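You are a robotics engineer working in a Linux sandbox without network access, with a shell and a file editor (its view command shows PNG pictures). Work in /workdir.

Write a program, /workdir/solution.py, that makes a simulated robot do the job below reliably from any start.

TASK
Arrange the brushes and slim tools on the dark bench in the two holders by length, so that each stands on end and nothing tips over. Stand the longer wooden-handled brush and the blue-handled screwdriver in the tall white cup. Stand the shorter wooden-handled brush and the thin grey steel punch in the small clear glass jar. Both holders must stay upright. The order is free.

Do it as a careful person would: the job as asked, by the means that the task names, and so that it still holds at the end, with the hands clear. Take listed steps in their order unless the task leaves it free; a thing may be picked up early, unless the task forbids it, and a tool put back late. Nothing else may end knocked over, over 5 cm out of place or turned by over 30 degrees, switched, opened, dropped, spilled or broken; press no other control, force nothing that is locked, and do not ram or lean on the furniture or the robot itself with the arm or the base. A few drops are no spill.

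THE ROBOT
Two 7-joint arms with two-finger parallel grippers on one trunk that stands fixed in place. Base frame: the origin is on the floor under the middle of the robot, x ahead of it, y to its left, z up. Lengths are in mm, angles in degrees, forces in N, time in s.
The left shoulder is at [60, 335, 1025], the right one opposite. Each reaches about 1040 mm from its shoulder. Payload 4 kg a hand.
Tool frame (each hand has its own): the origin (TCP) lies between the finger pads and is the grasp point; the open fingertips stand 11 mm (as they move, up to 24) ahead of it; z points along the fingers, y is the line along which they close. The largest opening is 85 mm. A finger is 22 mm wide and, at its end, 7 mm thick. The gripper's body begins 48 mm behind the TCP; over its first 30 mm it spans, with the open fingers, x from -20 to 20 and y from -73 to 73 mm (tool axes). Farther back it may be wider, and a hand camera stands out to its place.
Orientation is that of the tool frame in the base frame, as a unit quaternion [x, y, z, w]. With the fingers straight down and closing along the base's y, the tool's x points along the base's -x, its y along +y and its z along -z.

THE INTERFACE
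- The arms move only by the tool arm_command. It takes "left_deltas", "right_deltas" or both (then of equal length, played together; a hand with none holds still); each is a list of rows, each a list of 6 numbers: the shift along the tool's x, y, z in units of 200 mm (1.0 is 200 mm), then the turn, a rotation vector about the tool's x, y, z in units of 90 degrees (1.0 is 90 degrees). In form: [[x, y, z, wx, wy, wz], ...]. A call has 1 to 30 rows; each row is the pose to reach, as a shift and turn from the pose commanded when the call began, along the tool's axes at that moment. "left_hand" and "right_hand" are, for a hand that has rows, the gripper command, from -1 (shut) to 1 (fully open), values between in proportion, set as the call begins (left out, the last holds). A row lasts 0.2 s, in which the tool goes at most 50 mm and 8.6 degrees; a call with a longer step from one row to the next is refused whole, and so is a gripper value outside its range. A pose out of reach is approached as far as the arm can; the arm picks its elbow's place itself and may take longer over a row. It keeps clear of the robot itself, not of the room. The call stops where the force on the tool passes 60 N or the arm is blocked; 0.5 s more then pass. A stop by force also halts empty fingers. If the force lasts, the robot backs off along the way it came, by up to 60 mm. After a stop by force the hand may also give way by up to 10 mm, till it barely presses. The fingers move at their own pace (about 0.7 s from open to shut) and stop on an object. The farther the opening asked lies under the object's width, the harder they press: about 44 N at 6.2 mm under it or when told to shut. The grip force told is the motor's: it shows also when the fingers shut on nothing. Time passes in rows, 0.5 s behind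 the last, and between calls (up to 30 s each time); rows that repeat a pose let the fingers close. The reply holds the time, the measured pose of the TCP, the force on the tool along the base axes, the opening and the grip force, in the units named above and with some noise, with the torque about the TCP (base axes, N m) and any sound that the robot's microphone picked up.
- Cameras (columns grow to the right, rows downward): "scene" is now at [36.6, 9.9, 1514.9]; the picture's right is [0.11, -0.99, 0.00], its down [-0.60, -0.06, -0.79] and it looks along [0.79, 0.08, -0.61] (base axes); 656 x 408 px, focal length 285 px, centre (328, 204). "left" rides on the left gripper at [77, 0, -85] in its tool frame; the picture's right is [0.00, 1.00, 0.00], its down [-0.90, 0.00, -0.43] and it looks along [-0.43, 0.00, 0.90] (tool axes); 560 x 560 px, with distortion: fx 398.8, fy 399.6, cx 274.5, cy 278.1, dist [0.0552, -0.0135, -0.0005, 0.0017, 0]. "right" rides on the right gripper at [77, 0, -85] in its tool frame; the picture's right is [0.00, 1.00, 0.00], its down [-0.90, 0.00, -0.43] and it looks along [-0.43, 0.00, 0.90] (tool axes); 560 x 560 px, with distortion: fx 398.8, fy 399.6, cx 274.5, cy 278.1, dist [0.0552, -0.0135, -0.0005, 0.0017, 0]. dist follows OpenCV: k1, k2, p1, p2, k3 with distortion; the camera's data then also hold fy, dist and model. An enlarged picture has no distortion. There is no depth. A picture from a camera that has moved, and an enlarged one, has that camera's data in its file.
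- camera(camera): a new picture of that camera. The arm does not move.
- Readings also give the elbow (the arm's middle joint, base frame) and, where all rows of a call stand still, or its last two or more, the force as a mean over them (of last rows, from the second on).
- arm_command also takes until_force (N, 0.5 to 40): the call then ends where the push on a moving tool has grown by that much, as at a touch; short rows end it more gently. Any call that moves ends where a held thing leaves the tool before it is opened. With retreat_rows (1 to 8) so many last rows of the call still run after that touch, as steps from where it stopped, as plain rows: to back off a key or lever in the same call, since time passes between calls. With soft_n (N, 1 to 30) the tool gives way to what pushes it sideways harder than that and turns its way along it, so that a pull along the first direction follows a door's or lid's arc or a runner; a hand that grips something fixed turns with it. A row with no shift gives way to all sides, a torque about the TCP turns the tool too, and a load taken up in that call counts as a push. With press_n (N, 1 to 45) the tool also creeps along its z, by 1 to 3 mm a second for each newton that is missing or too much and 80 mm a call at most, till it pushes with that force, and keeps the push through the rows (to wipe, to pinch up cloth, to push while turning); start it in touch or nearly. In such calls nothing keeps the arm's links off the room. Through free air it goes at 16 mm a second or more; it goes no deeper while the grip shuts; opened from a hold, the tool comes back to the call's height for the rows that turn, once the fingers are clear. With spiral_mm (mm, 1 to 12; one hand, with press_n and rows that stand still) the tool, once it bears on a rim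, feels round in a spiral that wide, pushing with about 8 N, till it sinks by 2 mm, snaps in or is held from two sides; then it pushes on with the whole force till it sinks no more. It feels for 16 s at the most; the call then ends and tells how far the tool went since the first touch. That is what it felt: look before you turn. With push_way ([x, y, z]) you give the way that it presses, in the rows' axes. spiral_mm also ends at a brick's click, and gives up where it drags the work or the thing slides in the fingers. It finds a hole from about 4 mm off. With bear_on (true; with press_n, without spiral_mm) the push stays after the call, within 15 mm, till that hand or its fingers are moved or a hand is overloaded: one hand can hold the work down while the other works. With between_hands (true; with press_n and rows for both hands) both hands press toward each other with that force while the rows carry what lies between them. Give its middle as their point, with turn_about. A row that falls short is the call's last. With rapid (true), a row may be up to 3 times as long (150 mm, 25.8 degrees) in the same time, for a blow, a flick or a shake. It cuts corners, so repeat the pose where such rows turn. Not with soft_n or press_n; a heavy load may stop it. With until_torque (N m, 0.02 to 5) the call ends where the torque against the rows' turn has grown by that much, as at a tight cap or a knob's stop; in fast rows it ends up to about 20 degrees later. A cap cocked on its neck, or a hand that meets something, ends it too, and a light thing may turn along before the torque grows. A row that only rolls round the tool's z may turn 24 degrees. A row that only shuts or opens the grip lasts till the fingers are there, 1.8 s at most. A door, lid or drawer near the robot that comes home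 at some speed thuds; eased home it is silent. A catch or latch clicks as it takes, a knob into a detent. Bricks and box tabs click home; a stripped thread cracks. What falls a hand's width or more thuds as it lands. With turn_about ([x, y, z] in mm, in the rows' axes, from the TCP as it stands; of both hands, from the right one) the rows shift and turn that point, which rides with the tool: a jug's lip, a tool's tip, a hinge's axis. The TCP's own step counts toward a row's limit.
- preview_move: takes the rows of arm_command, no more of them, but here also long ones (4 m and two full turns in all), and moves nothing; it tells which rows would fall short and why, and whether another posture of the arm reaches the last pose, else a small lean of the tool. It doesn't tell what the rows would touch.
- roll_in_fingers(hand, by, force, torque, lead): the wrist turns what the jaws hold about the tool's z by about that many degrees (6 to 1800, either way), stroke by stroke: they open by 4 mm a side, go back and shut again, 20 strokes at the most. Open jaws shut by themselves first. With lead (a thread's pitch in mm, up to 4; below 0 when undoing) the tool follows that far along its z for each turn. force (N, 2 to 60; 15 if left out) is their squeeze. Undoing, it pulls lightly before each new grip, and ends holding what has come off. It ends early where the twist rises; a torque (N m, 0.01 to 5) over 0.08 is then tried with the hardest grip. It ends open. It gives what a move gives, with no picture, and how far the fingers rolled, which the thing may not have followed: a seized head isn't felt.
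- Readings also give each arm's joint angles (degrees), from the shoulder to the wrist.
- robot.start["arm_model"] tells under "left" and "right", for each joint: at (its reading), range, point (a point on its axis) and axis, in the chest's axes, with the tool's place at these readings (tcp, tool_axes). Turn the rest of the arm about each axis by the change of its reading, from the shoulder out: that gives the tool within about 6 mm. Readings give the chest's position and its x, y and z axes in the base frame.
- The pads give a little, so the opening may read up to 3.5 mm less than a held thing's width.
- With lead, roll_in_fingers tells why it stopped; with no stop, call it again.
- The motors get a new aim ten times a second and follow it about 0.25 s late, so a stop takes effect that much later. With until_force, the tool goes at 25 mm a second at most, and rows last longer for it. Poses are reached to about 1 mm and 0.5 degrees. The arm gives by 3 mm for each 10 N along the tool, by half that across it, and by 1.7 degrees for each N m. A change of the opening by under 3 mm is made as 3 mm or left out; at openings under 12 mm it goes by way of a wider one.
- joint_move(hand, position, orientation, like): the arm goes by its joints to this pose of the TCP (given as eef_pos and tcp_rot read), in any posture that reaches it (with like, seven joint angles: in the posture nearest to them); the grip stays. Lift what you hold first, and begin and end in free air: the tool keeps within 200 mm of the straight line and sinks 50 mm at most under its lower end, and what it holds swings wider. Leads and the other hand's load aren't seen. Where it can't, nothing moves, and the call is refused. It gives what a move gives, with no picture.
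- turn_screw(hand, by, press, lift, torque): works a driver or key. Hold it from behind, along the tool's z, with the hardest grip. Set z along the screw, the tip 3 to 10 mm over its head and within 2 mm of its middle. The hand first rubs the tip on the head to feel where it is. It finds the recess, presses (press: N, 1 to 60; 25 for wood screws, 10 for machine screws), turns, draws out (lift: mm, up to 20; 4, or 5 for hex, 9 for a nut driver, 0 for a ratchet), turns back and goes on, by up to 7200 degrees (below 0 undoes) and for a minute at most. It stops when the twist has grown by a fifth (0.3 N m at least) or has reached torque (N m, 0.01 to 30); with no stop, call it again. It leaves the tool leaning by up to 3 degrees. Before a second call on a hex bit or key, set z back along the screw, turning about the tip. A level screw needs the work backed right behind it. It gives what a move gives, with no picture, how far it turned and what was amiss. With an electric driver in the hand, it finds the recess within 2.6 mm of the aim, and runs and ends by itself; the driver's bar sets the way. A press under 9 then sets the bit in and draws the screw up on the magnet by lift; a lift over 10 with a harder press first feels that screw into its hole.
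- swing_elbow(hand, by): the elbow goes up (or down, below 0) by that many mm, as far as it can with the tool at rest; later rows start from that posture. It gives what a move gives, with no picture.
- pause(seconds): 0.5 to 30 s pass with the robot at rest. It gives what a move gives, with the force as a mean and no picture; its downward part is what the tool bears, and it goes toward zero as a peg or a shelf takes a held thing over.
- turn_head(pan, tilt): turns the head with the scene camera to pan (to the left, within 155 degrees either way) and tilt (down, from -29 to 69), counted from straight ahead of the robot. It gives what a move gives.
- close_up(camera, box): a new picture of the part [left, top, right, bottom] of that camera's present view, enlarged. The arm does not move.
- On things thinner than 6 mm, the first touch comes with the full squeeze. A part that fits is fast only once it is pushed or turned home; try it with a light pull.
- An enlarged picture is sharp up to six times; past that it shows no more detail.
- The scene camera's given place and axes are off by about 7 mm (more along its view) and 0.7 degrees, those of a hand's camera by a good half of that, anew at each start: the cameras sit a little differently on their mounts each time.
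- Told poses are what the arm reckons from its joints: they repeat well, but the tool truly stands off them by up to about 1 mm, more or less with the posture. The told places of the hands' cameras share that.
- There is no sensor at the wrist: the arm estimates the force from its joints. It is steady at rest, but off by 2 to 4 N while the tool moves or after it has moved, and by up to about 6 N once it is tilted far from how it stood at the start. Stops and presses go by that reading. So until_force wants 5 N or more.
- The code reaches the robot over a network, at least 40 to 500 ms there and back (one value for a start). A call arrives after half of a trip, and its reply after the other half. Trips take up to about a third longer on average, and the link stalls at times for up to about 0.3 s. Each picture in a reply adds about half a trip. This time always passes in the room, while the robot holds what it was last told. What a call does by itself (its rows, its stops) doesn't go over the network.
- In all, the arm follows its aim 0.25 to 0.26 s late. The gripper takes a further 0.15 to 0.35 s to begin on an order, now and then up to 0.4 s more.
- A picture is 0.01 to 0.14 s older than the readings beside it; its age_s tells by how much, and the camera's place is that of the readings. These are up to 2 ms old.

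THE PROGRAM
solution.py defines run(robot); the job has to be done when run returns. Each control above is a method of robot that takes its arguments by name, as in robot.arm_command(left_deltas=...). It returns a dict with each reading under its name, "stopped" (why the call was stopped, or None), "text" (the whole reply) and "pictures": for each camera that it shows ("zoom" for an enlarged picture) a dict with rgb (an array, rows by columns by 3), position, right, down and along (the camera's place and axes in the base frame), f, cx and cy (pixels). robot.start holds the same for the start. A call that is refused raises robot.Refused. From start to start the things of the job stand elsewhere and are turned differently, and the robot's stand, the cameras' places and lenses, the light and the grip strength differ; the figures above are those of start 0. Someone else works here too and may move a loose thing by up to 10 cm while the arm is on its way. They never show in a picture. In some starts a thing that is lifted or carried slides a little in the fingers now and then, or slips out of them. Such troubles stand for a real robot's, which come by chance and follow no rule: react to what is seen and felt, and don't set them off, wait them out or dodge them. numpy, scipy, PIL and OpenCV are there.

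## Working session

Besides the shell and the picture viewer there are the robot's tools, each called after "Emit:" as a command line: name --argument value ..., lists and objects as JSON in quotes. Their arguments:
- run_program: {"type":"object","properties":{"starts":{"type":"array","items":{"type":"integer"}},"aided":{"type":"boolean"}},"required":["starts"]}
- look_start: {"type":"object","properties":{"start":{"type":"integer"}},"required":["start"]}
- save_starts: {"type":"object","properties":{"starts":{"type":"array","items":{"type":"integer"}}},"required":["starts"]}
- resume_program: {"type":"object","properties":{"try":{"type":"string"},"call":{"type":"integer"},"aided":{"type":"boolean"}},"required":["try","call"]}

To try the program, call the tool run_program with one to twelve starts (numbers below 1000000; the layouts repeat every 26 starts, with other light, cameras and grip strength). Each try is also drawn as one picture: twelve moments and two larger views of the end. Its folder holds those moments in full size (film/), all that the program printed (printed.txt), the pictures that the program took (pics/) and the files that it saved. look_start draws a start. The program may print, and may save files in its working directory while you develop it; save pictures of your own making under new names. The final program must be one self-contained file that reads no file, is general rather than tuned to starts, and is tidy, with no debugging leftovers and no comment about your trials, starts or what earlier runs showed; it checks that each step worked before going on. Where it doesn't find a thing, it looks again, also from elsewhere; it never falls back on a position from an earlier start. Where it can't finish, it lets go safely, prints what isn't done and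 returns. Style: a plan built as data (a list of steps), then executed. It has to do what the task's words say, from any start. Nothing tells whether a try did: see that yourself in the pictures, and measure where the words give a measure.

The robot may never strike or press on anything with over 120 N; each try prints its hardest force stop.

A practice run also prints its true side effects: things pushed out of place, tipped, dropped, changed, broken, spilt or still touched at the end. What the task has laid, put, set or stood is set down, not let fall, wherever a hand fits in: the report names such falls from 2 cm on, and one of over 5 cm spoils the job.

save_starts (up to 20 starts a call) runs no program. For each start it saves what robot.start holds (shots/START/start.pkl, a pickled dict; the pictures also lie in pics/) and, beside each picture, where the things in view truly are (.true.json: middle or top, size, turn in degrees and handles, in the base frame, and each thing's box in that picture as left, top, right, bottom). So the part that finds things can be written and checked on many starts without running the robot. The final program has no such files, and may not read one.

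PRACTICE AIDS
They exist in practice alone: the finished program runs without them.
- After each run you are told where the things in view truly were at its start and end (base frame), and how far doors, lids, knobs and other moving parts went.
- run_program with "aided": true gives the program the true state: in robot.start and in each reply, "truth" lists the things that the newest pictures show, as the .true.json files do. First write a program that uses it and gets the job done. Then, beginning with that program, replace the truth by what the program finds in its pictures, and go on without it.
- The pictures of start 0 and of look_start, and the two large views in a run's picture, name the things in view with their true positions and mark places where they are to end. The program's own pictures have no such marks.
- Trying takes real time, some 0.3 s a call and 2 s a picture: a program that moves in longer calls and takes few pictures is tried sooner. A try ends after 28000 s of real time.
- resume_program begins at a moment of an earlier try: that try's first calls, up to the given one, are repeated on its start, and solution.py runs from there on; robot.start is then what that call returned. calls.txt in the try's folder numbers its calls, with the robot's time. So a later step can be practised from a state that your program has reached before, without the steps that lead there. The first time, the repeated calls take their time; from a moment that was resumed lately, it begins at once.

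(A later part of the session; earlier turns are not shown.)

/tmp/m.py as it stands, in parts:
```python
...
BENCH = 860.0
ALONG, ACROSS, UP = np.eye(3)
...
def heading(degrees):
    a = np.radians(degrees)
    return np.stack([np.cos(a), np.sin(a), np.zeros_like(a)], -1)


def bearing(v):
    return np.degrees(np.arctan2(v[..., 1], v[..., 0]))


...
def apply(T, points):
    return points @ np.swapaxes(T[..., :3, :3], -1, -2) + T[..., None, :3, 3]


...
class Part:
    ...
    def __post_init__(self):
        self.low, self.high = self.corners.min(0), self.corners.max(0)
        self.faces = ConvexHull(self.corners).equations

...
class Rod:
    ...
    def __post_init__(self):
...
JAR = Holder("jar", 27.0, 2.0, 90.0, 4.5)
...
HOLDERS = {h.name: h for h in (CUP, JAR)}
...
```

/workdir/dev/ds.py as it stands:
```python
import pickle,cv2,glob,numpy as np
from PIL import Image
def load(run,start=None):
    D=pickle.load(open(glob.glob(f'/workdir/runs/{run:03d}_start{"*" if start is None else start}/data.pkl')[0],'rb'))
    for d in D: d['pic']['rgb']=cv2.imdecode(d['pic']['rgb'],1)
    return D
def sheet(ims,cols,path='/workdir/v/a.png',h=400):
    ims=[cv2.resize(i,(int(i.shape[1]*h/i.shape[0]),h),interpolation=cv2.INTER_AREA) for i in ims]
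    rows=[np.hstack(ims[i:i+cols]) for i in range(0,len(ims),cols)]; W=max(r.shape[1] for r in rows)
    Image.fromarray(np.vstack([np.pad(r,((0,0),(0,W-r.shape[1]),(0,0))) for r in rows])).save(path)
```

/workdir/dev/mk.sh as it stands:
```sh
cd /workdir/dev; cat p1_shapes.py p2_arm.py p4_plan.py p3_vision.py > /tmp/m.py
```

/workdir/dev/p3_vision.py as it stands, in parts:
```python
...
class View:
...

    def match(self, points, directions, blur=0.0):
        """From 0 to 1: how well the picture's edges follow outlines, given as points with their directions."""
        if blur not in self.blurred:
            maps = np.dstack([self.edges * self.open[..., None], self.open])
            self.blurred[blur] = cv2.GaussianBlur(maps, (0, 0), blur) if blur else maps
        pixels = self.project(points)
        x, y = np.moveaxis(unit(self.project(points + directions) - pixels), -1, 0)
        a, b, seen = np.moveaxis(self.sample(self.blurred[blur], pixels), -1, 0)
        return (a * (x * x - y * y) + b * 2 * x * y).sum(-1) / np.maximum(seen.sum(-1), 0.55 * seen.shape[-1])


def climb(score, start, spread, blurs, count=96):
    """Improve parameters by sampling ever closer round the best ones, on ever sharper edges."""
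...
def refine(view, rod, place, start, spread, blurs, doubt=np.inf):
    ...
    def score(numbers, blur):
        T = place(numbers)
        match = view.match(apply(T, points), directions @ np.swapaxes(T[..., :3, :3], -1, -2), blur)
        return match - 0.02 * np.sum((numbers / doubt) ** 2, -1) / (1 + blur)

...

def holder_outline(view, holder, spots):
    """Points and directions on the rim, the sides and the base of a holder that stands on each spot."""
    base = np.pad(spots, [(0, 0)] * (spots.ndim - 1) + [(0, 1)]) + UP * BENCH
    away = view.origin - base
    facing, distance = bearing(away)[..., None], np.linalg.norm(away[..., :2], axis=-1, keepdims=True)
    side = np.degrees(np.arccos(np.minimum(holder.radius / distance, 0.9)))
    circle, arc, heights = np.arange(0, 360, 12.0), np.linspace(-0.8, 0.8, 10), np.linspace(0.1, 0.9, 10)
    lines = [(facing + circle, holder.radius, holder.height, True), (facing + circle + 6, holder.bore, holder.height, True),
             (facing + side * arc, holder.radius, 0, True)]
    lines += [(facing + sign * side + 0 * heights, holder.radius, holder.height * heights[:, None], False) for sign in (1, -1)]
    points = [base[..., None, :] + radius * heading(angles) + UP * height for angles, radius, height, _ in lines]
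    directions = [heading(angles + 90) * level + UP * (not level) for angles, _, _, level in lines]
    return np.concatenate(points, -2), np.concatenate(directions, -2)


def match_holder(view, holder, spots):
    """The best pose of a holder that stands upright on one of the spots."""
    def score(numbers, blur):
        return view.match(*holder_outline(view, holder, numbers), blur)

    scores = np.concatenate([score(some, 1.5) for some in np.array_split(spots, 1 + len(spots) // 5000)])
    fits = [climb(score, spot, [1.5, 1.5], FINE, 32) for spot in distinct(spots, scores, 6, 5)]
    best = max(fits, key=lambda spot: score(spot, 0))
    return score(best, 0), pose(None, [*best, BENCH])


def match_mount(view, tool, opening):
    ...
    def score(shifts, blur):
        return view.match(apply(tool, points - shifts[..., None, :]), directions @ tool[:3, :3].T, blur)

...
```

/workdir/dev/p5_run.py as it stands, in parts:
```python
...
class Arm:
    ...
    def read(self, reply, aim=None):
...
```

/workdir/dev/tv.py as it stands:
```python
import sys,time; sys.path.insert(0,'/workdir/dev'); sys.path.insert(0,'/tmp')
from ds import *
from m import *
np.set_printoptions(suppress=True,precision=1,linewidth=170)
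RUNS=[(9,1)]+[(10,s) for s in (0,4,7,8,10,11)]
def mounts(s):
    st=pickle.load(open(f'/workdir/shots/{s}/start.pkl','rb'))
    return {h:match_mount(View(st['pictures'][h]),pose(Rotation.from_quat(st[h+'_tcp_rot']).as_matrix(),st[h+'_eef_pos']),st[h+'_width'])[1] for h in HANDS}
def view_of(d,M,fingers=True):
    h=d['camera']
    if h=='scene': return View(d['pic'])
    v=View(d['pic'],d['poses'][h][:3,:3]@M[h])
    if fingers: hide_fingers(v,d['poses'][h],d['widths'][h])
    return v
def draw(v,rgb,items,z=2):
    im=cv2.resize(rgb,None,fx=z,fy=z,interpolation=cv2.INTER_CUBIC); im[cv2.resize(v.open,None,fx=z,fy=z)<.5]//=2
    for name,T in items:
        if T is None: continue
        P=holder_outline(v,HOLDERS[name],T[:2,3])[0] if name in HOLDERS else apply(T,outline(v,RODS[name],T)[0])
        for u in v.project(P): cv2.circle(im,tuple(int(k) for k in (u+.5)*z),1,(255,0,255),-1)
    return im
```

View /workdir/v/a.png

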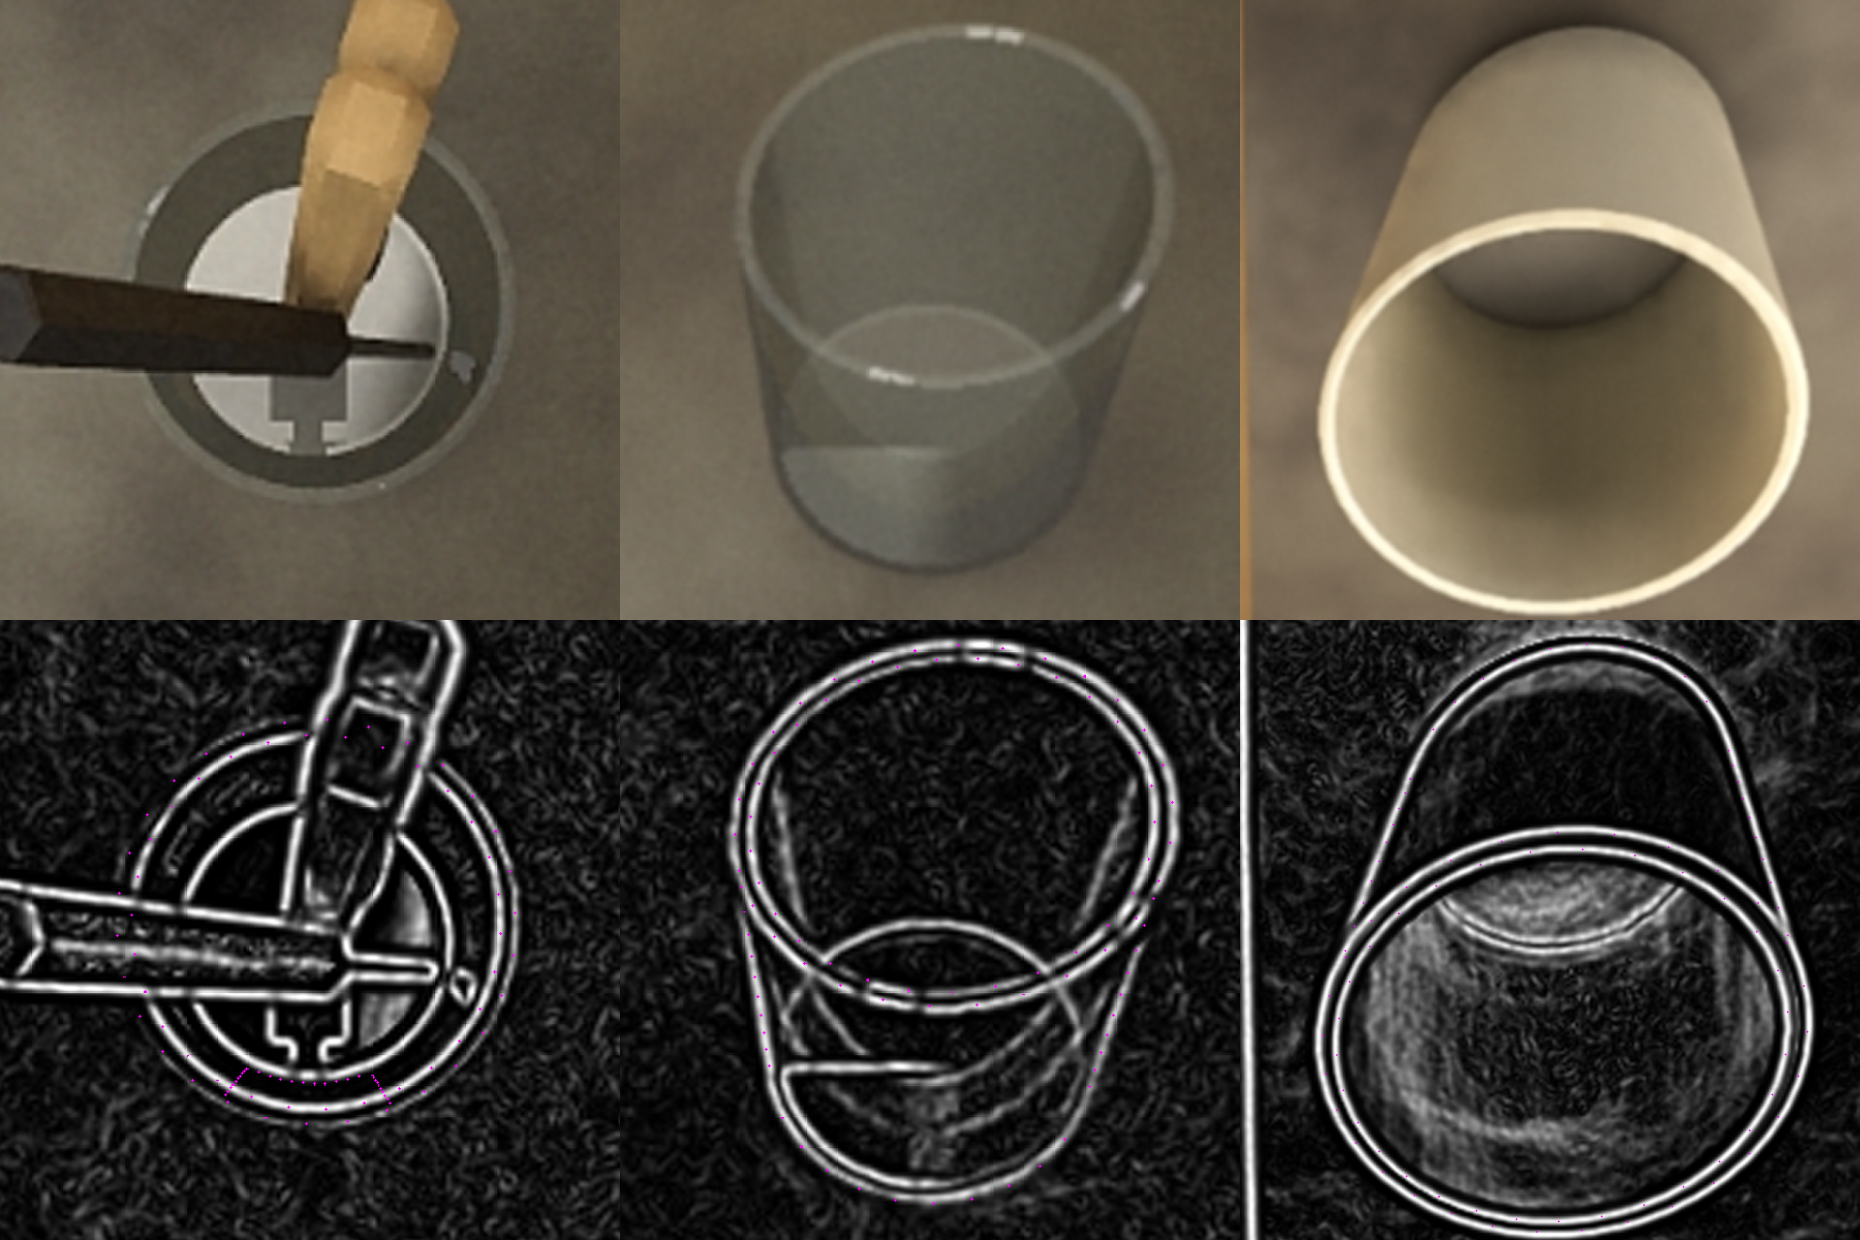

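```bash
cd /workdir/dev && python3 - <<'E'
s=open('p3_vision.py').read()
a=s.index('def holder_outline'); b=s.index('def match_holder')
s=s[:a]+'''def holder_outline(view, holder, spots):
    """Points, directions and weights on the rim, floor, base and sides of a holder that stands on each spot."""
    base = np.pad(spots, [(0, 0)] * (spots.ndim - 1) + [(0, 1)]) + UP * BENCH
    away = view.origin - base
    facing, distance = bearing(away)[..., None], np.linalg.norm(away[..., :2], axis=-1, keepdims=True)
    side, aslant = np.degrees(np.arccos(np.minimum(holder.radius / distance, 1))), distance > 1.4 * holder.radius
    circle, shares = facing + np.arange(0, 360, 12.0), np.linspace(0.1, 0.9, 10)
    curves = [(circle, holder.radius, holder.height, 1), (circle + 6, holder.bore, holder.height, 1),
              (circle, holder.bore, holder.floor, holder is JAR),
              (facing + side * (2 * shares - 1), holder.radius, 0, aslant)]
    points = [base[..., None, :] + radius * heading(angles) + UP * height for angles, radius, height, _ in curves]
    directions = [heading(curve[0] + 90) for curve in curves]
    weights = [np.ones_like(curve[0]) * curve[3] for curve in curves]
    for angle in (facing + side, facing - side):
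        points.append(base[..., None, :] + holder.radius * heading(angle) + np.outer(shares, UP * holder.height))
        directions.append(np.zeros_like(points[-1]) + UP)
        weights.append(weights[3])
    return np.concatenate(points, -2), np.concatenate(directions, -2), np.concatenate(weights, -1)


'''+s[b:]
s=s.replace('''    def match(self, points, directions, blur=0.0):''','''    def match(self, blur, points, directions, weights=1.0):''')
s=s.replace('''        return (a * (x * x - y * y) + b * 2 * x * y).sum(-1) / np.maximum(seen.sum(-1), 0.55 * seen.shape[-1])''','''        weights = np.broadcast_to(weights, seen.shape)
        along = np.sum(weights * (a * (x * x - y * y) + b * 2 * x * y), -1)
        return along / np.maximum(np.sum(weights * seen, -1), 0.55 * weights.sum(-1))''')
s=s.replace("view.match(apply(T, points), directions @ np.swapaxes(T[..., :3, :3], -1, -2), blur)","view.match(blur, apply(T, points), directions @ np.swapaxes(T[..., :3, :3], -1, -2))")
s=s.replace("view.match(*holder_outline(view, holder, numbers), blur)","view.match(blur, *holder_outline(view, holder, numbers))")
s=s.replace("view.match(apply(tool, points - shifts[..., None, :]), directions @ tool[:3, :3].T, blur)","view.match(blur, apply(tool, points - shifts[..., None, :]), directions @ tool[:3, :3].T)")
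open('p3_vision.py','w').write(s)
E
bash mk.sh; cat > /tmp/t4.py <<'E'
import sys; sys.path.insert(0,'/workdir/dev')
from tv import *
S={'cup':[],'jar':[]}
for run,s in RUNS:
    D=load(run,s); M=mounts(s)
    for i,d in enumerate(D):
        if d['kind'] in ('holder','away'):
            n=d['name'] if d['kind']=='holder' else ('jar' if d['name'] in ('punch','short brush') else 'cup')
            if n in d['truth']: S[n].append((view_of(d,M),np.array(d['truth'][n]['centre'][:2])))
for n,L in S.items():
    h=HOLDERS[n]
    def sc():
        h.__post_init__(); return np.mean([(lambda f: f(climb(f,c,[1,1],(1.5,0,0,0,0),32),0))(lambda X,b: v.match(b,*holder_outline(v,h,X))) for v,c in L[::2]])
    for it in range(2):
        for k in ('radius','wall','height','floor'):
            v0=getattr(h,k); vals=v0+np.array([-1,-.5,-.2,0,.2,.5,1])*(2 if k=='floor' else 1); q=[]
            for x in vals: setattr(h,k,x); q.append(sc())
            setattr(h,k,vals[np.argmax(q)]); print(n,k,vals[np.argmax(q)],np.round(np.array(q)*100))
E
python3 /tmp/t4.py
```

```text
cup radius 45.0 [40. 40. 44. 50. 57. 63. 51.]
cup wall 3.2 [46. 53. 59. 63. 64. 61. 51.]
cup height 150.2 [58. 62. 63. 64. 64. 64. 63.]
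cup floor 2.5 [64. 64. 64. 64. 64. 64. 64.]
cup radius 45.0 [40. 50. 60. 64. 62. 53. 41.]
cup wall 3.2 [47. 57. 62. 64. 63. 58. 49.]
cup height 150.2 [60. 63. 64. 64. 64. 63. 62.]
cup floor 0.5 [64. 64. 64. 64. 64. 64. 64.]
jar radius 27.0 [32. 37. 44. 46. 44. 36. 28.]
jar wall 2.0 [33. 38. 44. 46. 45. 41. 31.]
jar height 90.0 [43. 44. 45. 46. 46. 45. 44.]
jar floor 4.1 [44. 46. 46. 46. 45. 45. 44.]
jar radius 27.0 [32. 37. 44. 46. 44. 36. 29.]
jar wall 2.0 [33. 38. 44. 46. 45. 41. 31.]
jar height 90.0 [43. 45. 46. 46. 46. 45. 43.]
jar floor 4.1 [44. 45. 46. 46. 46. 45. 44.]
```

```bash
cd /workdir && ls dev && wc -l dev/*
```

```text
aided_eyes.py
base.py
build.sh
ds.py
mk.sh
p1_shapes.py
p2_arm.py
p3_vision.py
p4_plan.py
p5_run.py
t_plan.py
tv.py
   71 dev/aided_eyes.py
   40 dev/base.py
    4 dev/build.sh
   10 dev/ds.py
    1 dev/mk.sh
  185 dev/p1_shapes.py
  217 dev/p2_arm.py
  233 dev/p3_vision.py
  259 dev/p4_plan.py
  230 dev/p5_run.py
   32 dev/t_plan.py
   21 dev/tv.py
 1303 total
```

```bash
cd /workdir && cat dev/p1_shapes.py dev/p2_arm.py
```

```text
"""Stand two brushes, a screwdriver and a punch on end in a cup and a jar.

Each thing is gripped near one end with the fingers tilted toward its other end (its foot), turned
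upright, lowered into its holder until it touches the floor, leant against the rim and let go.
Lengths are in mm, angles in degrees, poses are 4 x 4 matrices in the base frame.
"""
import itertools
from dataclasses import dataclass, field

import cv2
import numpy as np
from scipy.spatial import ConvexHull
from scipy.spatial.transform import Rotation

BENCH = 860.0
ALONG, ACROSS, UP = np.eye(3)


class Trouble(Exception):
    """A step did not work."""


# ---------------------------------------------------------------- poses

def unit(v):
    v = np.asarray(v, float)
    return v / np.maximum(np.linalg.norm(v, axis=-1, keepdims=True), 1e-9)


def heading(degrees):
    a = np.radians(degrees)
    return np.stack([np.cos(a), np.sin(a), np.zeros_like(a)], -1)


def bearing(v):
    return np.degrees(np.arctan2(v[..., 1], v[..., 0]))


def pose(rotation=None, position=(0, 0, 0)):
    rotation = np.eye(3) if rotation is None else rotation
    position = np.asarray(position, float)
    T = np.zeros(np.broadcast_shapes(rotation.shape[:-2], position.shape[:-1]) + (4, 4))
    T[..., :3, :3], T[..., :3, 3], T[..., 3, 3] = rotation, position, 1.0
    return T


def turn(axis, degrees):
    """Rotation matrices about an axis."""
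    vector = unit(axis) * np.radians(np.asarray(degrees, float))[..., None]
    return Rotation.from_rotvec(vector.reshape(-1, 3)).as_matrix().reshape(vector.shape + (3,))


def axes(z, x):
    """The rotation whose z is the given one and whose x is nearest to the given one."""
    z = unit(z)
    x = unit(x - z * np.sum(z * x, -1, keepdims=True))
    return np.stack([x, np.cross(z, x), np.broadcast_to(z, x.shape)], -1)


def shifted(T, by):
    return pose(T[..., :3, :3], T[..., :3, 3] + by)


def apply(T, points):
    return points @ np.swapaxes(T[..., :3, :3], -1, -2) + T[..., None, :3, 3]


def gap(A, B):
    """Shift and rotation vector from pose A to pose B, along A's axes."""
    D = np.linalg.inv(A) @ B
    return D[:3, 3], Rotation.from_matrix(D[:3, :3]).as_rotvec(degrees=True)


def between(A, B, count):
    shift, spin = gap(A, B)
    share = np.linspace(0, 1, count)[:, None]
    return A @ pose(Rotation.from_rotvec(share * spin, degrees=True).as_matrix(), share * shift)


# ---------------------------------------------------------------- the things

@dataclass
class Part:
    """A convex piece of a thing that is stretched along the thing's x."""
    colour: str
    corners: np.ndarray

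    def __post_init__(self):
        self.low, self.high = self.corners.min(0), self.corners.max(0)
        self.faces = ConvexHull(self.corners).equations

    def hides(self, eye, points, margin):
        """Whether this piece, grown by the margin, lies between the eye and each point."""
        start = self.faces[:, :3] @ eye + self.faces[:, 3] - margin
        slope = (points - eye) @ self.faces[:, :3].T
        crossing = -start / np.where(slope == 0, 1e-9, slope)
        return np.where(slope < 0, crossing, 0).max(1) < np.where(slope >= 0, crossing, 1).min(1).clip(max=1)


def block(colour, x0, x1, half_width, z0, z1, chamfer=3.0):
    low, high = np.array([x0, -half_width, z0]), np.array([x1, half_width, z1])
    signs = np.array(list(itertools.product((-1, 1), repeat=3)))
    halves = (high - low) / 2 - chamfer * (1 - np.eye(3))
    return Part(colour, (low + high) / 2 + (halves[:, None] * signs).reshape(-1, 3))


def shank(colour, sides, *stations):
    a = np.arange(sides) * 2 * np.pi / sides
    return Part(colour, np.array([(x, r * np.cos(t), r * np.sin(t)) for x, r in stations for t in a]))


@dataclass
class Rod:
    """A slim thing; its frame lies in its middle, with x toward the bristles or the tip."""
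    name: str
    parts: list
    feet: tuple          # the ends (signs along x) on which it may stand
    grip_at: float       # distance of the grip from the other end
    rolls: tuple = (0,)  # the turns about x in which it can lie

    def __post_init__(self):
        self.corners = np.vstack([p.corners for p in self.parts])
        self.length = np.ptp(self.corners[:, 0])
        skin, capsules = [self.corners], []
        for p in self.parts:
            middle, half = (p.low + p.high) / 2, (p.high - p.low) / 2
            rim = p.corners[np.abs(p.corners[:, 0] - middle[0]) < half[0] + 1e-6]
            ring = cv2.convexHull(rim[:, 1:].astype(np.float32))[:, 0]
            for x in np.arange(p.low[0] + 4, p.high[0] - 3, 6.0):
                skin.append(np.column_stack([np.full(len(ring), x), ring]))
            radius = half[2] + 0.7
            along, across = max(half[0] - radius / 2, 0), max(half[1] - half[2], 0)
            for y in {-across, across}:
                capsules.append((middle + [-along, y, 0], middle + [along, y, 0], radius))
        self.skin = np.vstack(skin)
        self.capsules = np.array([c[:2] for c in capsules])
        self.capsule_radii = np.array([c[2] for c in capsules])
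        beads = [(a + (b - a) * s, r) for a, b, r in capsules
                 for s in np.linspace(0, 1, 2 + int(np.linalg.norm(b - a) / 12))]
        self.beads = np.array([[*centre, r] for centre, r in beads])
        body, xs = self.parts[0], np.arange(-self.length / 2 - 15, self.length / 2 + 16, 7.0)
        self.colour, self.width = body.colour, np.ptp(self.corners[:, 1:], axis=0).max()
        self.stations = np.outer(xs, [1, 0, 0]) + [0, 0, (body.low[2] + body.high[2]) / 2]
        painted = np.any([(p.low[0] < xs) & (xs < p.high[0]) for p in self.parts if p.colour == self.colour], 0)
        self.paint = np.where(painted, 1 / painted.sum(), -0.6 / (~painted).sum())

    def resting(self, R, point, height):
        """The pose with this rotation and middle, raised or lowered till its lowest corner is at this height."""
        return pose(R, point * [1, 1, 0] + UP * (height - (R[..., 2, :] @ self.corners.T).min(-1))[..., None])

    def lying(self, numbers):
        """Poses on the bench from x, y, yaw and roll."""
        numbers = np.asarray(numbers, float)
        return self.resting(turn(UP, numbers[..., 2]) @ turn(ALONG, numbers[..., 3]), numbers[..., :3], BENCH)


@dataclass
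class Holder:
    name: str
    radius: float
    wall: float
    height: float
    floor: float

    def __post_init__(self):
        self.top, self.bore = BENCH + self.height, self.radius - self.wall
        ring = self.radius * heading(np.arange(0, 360, 20))
        self.corners = np.vstack([ring, ring + UP * self.height])


SHORT_BRUSH = Rod("short brush", [block("wood", -65, 65, 6, 0, 12), block("dark", 43, 65, 8, -12, 0),
                                  block("wood", -61, -41, 6, -12, 0)], (1, -1), 17, (0, 90, 180, 270))
LONG_BRUSH = Rod("long brush", [block("wood", -100, 100, 11, 1, 15), block("brass", 28, 98, 9, -15, 1),
                                block("wood", -95, -75, 11, -15, 1)], (1, -1), 24, (0, 90, 180, 270))
PUNCH = Rod("punch", [shank("dark", 6, (-70, 5), (-68, 6), (20, 6)), shank("steel", 6, (20, 1.5), (70, 1.5))],
            (1,), 28)
SCREWDRIVER = Rod("screwdriver", [shank("blue", 6, (-90, 7), (-88, 10), (-80, 14), (-70, 14)),
                                  shank("dark", 6, (-70, 14), (-40, 14)),
                                  shank("blue", 6, (-40, 14), (-20, 14), (-5, 10)),
                                  shank("blue", 6, (-5, 10), (10, 12)),
                                  shank("steel", 6, (10, 3), (90, 3))], (1,), 21)
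CUP = Holder("cup", 44.5, 3.0, 150.0, 4.5)
JAR = Holder("jar", 27.0, 2.0, 90.0, 4.5)
RODS = {r.name: r for r in (SHORT_BRUSH, LONG_BRUSH, PUNCH, SCREWDRIVER)}
HOLDERS = {h.name: h for h in (CUP, JAR)}


# ---------------------------------------------------------------- the arms

HANDS = ("left", "right")
SHOULDER = {"left": np.array([60.0, 335.0, 1025.0]), "right": np.array([60.0, -335.0, 1025.0])}
SIGNS = {"left": np.array([-1, 1, 1, 1, 1, 1, 1]), "right": np.array([1, 1, -1, 1, -1, 1, -1])}
LINKS = (420.8, 314.4, 309.5)
JOINT_LOW = np.array([-168, -118, -168, 16, -168, -110, -168])
JOINT_HIGH = np.array([168, 118, 168, 139, 168, 110, 168])
SWIVELS = np.radians(np.arange(-50, 51, 10))
FLANGE = np.diag([-1.0, -1.0, 1.0])
FULL_OPENING = 85.0
PAD_HALF_WIDTH = 11.0


def forward(hand, joints):
    """Tool pose, elbow and wrist for joint angles."""
    q = joints * SIGNS[hand]
    R, point, points = np.eye(3), SHOULDER[hand], []
    for i in range(7):
        R = R @ turn((0, 1, 0) if i % 2 else UP, q[..., i])
        if i % 2:
            point = point + LINKS[i // 2] * R[..., 2]
            points.append(point)
    return pose(R @ FLANGE, point), points[0], points[1]


def wrapped(degrees):
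    return (degrees + 180) % 360 - 180


def zyz(R):
    """Both sets of z-y-z angles of rotations."""
    tilt = np.arccos(np.clip(R[..., 2, 2], -1, 1))
    first = np.degrees(np.stack([np.arctan2(R[..., 1, 2], R[..., 0, 2]), tilt,
                                 np.arctan2(R[..., 2, 1], -R[..., 2, 0])], -1))
    return first, wrapped(first * [1, -1, 1] + [180, 0, 180])


def postures(hand, T):
    """Joint angles for tool poses, by swivel and wrist flip, with their strain (inf: no posture), elbows, wrists."""
    R = T[..., None, :3, :3]
    wrist = T[..., None, :3, 3] - LINKS[2] * R[..., 2]
    span = np.linalg.norm(wrist - SHOULDER[hand], axis=-1, keepdims=True)
    line = (wrist - SHOULDER[hand]) / span
    rise = unit(UP - line * line[..., 2:])
    ahead = (span ** 2 + LINKS[0] ** 2 - LINKS[1] ** 2) / (2 * span)
    out = np.sqrt(np.maximum(LINKS[0] ** 2 - ahead ** 2, 1.0))
    elbow = SHOULDER[hand] + ahead * line + out * (np.cos(SWIVELS)[:, None] * rise
                                                   + np.sin(SWIVELS)[:, None] * np.cross(line, rise))
    upper, fore = unit(elbow - SHOULDER[hand]), unit(wrist - elbow)
    hinge = unit(np.cross(upper, fore))
    bend = np.degrees(np.arccos(np.clip(np.sum(upper * fore, -1, keepdims=True), -1, 1)))
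    one, other = zyz(np.stack([np.cross(hinge, upper), hinge, upper], -1))
    shoulder = np.where(np.abs(one[..., 2:]) <= 90, one, other)
    flips = zyz(np.stack([np.cross(hinge, fore), hinge, fore], -2) @ R @ FLANGE)
    q = np.concatenate([np.concatenate([shoulder, bend, flip], -1) for flip in flips], -2) * SIGNS[hand]
    room = np.minimum(q - JOINT_LOW, JOINT_HIGH - q)
    strain = (np.sum(np.maximum(1 - room / 25, 0) ** 2, -1) + 2 * np.maximum(1 - np.abs(q[..., 5]) / 25, 0)
              + np.tile(SWIVELS, 2) ** 2)
    elbow = np.concatenate([elbow, elbow], -2)
    return q, np.where(room.min(-1) >= 0, strain, np.inf), elbow, np.broadcast_to(wrist, elbow.shape)


def fingertip(opening):
    """How far the fingertips stand ahead of the TCP."""
    return np.sqrt(57.2 ** 2 - (opening / 2 - 6) ** 2) - 33


def finger_beads(opening):
    """Balls (x, y, z, radius) in the tool frame that cover the fingers."""
    tip, y = fingertip(opening), opening / 2
    pad = [(x, y + 3.5, tip - back, 4.5) for x in (-7, 0, 7) for back in (4, 11, 19, 27, 35)]
    backing = [(0, y + 7, tip - back, 7.5) for back in (13, 23, 33)]
    beads = np.array(pad + backing)
    return np.vstack([beads, beads * [1, -1, 1, 1]])


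def body_beads(opening):
    """Balls in the tool frame that cover the rest of the hand, its cameras and the wrist."""
    share = np.linspace(0, 1, 4)[:, None]
    tip, y = fingertip(opening), opening / 2
    outer = (1 - share) * [0, y + 22, tip - 52, 14] + share * [0, 54 + y / 6, -72 - y / 2.5, 14]
    inner = (1 - share) * [0, y + 6, tip - 48, 16] + share * [0, 14, -84, 21]
    side = np.vstack([outer, inner, [(0, 24, -90, 22), (58, 30, -155, 22)]])
    middle = [(0, 0, -68, 20), (80, 0, -101, 22), (55, 0, -116, 10), (58, 0, -155, 22)]
    barrel = [(0, 0, z, 43) for z in range(-128, -250, -28)] + [(0, 0, -275, 52), (0, 0, -310, 55)]
    return np.vstack([side, side * [1, -1, 1, 1], middle, barrel])


def link_beads(hand, elbow, wrist):
    share = np.linspace(0, 1, 6)[:, None]
    elbow, wrist = elbow[..., None, :], wrist[..., None, :]
    centres = np.concatenate([elbow + share * (wrist - elbow), elbow + 0.6 * share * (SHOULDER[hand] - elbow)], -2)
    return centres, np.full(12, 58.0)


def segment_distance(points, a, b):
    share = np.clip((points - a) @ (b - a) / max((b - a) @ (b - a), 1e-9), 0, 1)
    return np.linalg.norm(points - a - share[..., None] * (b - a), axis=-1)


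@dataclass
class Load:
    """What a hand holds: the thing, its pose in the tool frame and the end that is to go down."""
    rod: Rod
    grip: np.ndarray
    foot: int
    width: float

    def beads(self):
        return np.column_stack([apply(self.grip, self.rod.beads[:, :3]), self.rod.beads[:, 3]])


@dataclass
class World:
    """Where things are believed to be."""
    places: dict = field(default_factory=dict)   # name: pose (a holder's frame is the middle of its base)
    doubt: dict = field(default_factory=dict)    # name: how far the place may be off
    inside: dict = field(default_factory=dict)   # name of a rod: name of the holder it stands in
    clutter: list = field(default_factory=list)  # other low things, as (end, end, radius)

    def without(self, *names):
        places = {n: T for n, T in self.places.items() if n not in names}
        return World(places, self.doubt, self.inside, self.clutter)

    def clearance(self, centres, radii):
        """Least distance of sets of balls (last axis but one) to the things."""
        least = np.full(centres.shape[:-1], 1000.0)
        for name, T in self.places.items():
            if name in HOLDERS:
                h = HOLDERS[name]
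                across = np.linalg.norm(centres[..., :2] - T[:2, 3], axis=-1) - h.radius + h.wall / 2
                distance = np.hypot(across, np.maximum(centres[..., 2] - h.top + h.wall / 2, 0)) - h.wall / 2
            else:
                rod = RODS[name]
                distance = np.min([segment_distance(centres, *apply(T, ends)) - r
                                   for ends, r in zip(rod.capsules, rod.capsule_radii)], 0)
            least = np.minimum(least, distance - self.doubt.get(name, 0))
        for a, b, r in self.clutter:
            least = np.minimum(least, segment_distance(centres, a, b) - r)
        return (least - radii).min(-1)

    def room(self, centres, radii):
        """Least distance to the things, the bench top and the robot's trunk and head."""
        trunk = segment_distance(centres, np.array([-20.0, 0, 800]), np.array([-20.0, 0, 1520])) - 130
        fixed = (np.minimum(centres[..., 2] - BENCH, trunk) - radii).min(-1)
        return np.minimum(fixed, self.clearance(centres, radii))


def hand_beads(opening, load=None):
    if load:
        return np.vstack([finger_beads(load.width), body_beads(load.width), load.beads()])
    return np.vstack([finger_beads(opening), body_beads(opening)])


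def best_posture(hand, poses, world, near=None):
    """The easiest posture that serves a run of close poses: its cost and its joint angles at the first."""
    q, strain, elbow, wrist = postures(hand, np.asarray(poses))
    cost = strain.max(0)
    if not np.isfinite(cost).any():
        return np.inf, None
    if len(q) > 1:
        jump = np.abs(np.diff(q[..., 4:], axis=0)).max((0, 2))
        cost = np.where(jump < 40, cost + jump / 40, np.inf)
    cost = np.where(world.room(*link_beads(hand, elbow, wrist)).min(0) > 25, cost, np.inf)
    if near is not None:
        cost = cost + np.abs(q[0] - near) @ [1, 1, 0.5, 1, 1, 1, 0.5] / 250
    best = int(np.argmin(cost))
    return cost[best], q[0, best]


def arm_room(hand, joints, beads, world):
    T, elbow, wrist = forward(hand, joints)
    return np.minimum(world.room(apply(T, beads[:, :3]), beads[:, 3]), world.room(*link_beads(hand, elbow, wrist)))


def route(hand, start, goal, beads, world, margin=30.0):
    """Joint angles to pass through, with straight joint moves between them that keep clear of everything."""
    ends = np.array([start, goal])
    at_ends = np.minimum(arm_room(hand, ends, beads, world) - 3, margin)
    end_points = forward(hand, ends)[0][:, :3, 3]

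    def free(a, b):
        joints = np.linspace(a, b, 3 + int(np.abs(b - a).sum() / 3))
        away = np.linalg.norm(forward(hand, joints)[0][:, None, :3, 3] - end_points, axis=-1)
        needed = np.minimum(margin, (at_ends + 0.15 * away).min(-1))
        return bool(np.all(arm_room(hand, joints, beads, world) >= needed))

    def raised(joints, height):
        T = forward(hand, joints)[0]
        homeward = unit((SHOULDER[hand] - T[:3, 3]) * [1, 1, 0])
        for back in (0, 0.5, 1):
            q, strain = postures(hand, shifted(T, height * (UP + back * homeward)))[:2]
            change = np.where(np.isfinite(strain), np.abs(q - joints).sum(-1), np.inf)
            if change.min() < 60 + height / 2:
                return q[np.argmin(change)]
        return joints + np.array([0, -1, 0, 0, 0, 0, 0]) * height / 10 * np.cos(np.radians(joints[2]))

    if free(start, goal):
        return [goal]
    heights = (0, 40, 90, 150, 220, 300)
    firsts = {h: q for h in heights if free(start, q := raised(start, h) if h else start)}
    lasts = {h: q for h in heights if free(q := raised(goal, h) if h else goal, goal)}
    pairs = sorted(itertools.product(firsts, lasts), key=sum)
    for a, b in pairs:
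        if free(firsts[a], lasts[b]):
            return [firsts[a]] * (a > 0) + [lasts[b]] * (b > 0) + [goal]
    chance = np.random.default_rng(0)
    for _ in range(150 if pairs else 0):
        a, b = pairs[chance.integers(len(pairs))]
        via = firsts[a] + chance.random(7) * (lasts[b] - firsts[a]) + chance.normal(0, 15, 7)
        via = np.clip(via, JOINT_LOW, JOINT_HIGH)
        if free(firsts[a], via) and free(via, lasts[b]):
            return [firsts[a]] * (a > 0) + [via] + [lasts[b]] * (b > 0) + [goal]
    raise Trouble(f"no free way for the {hand} arm")
```

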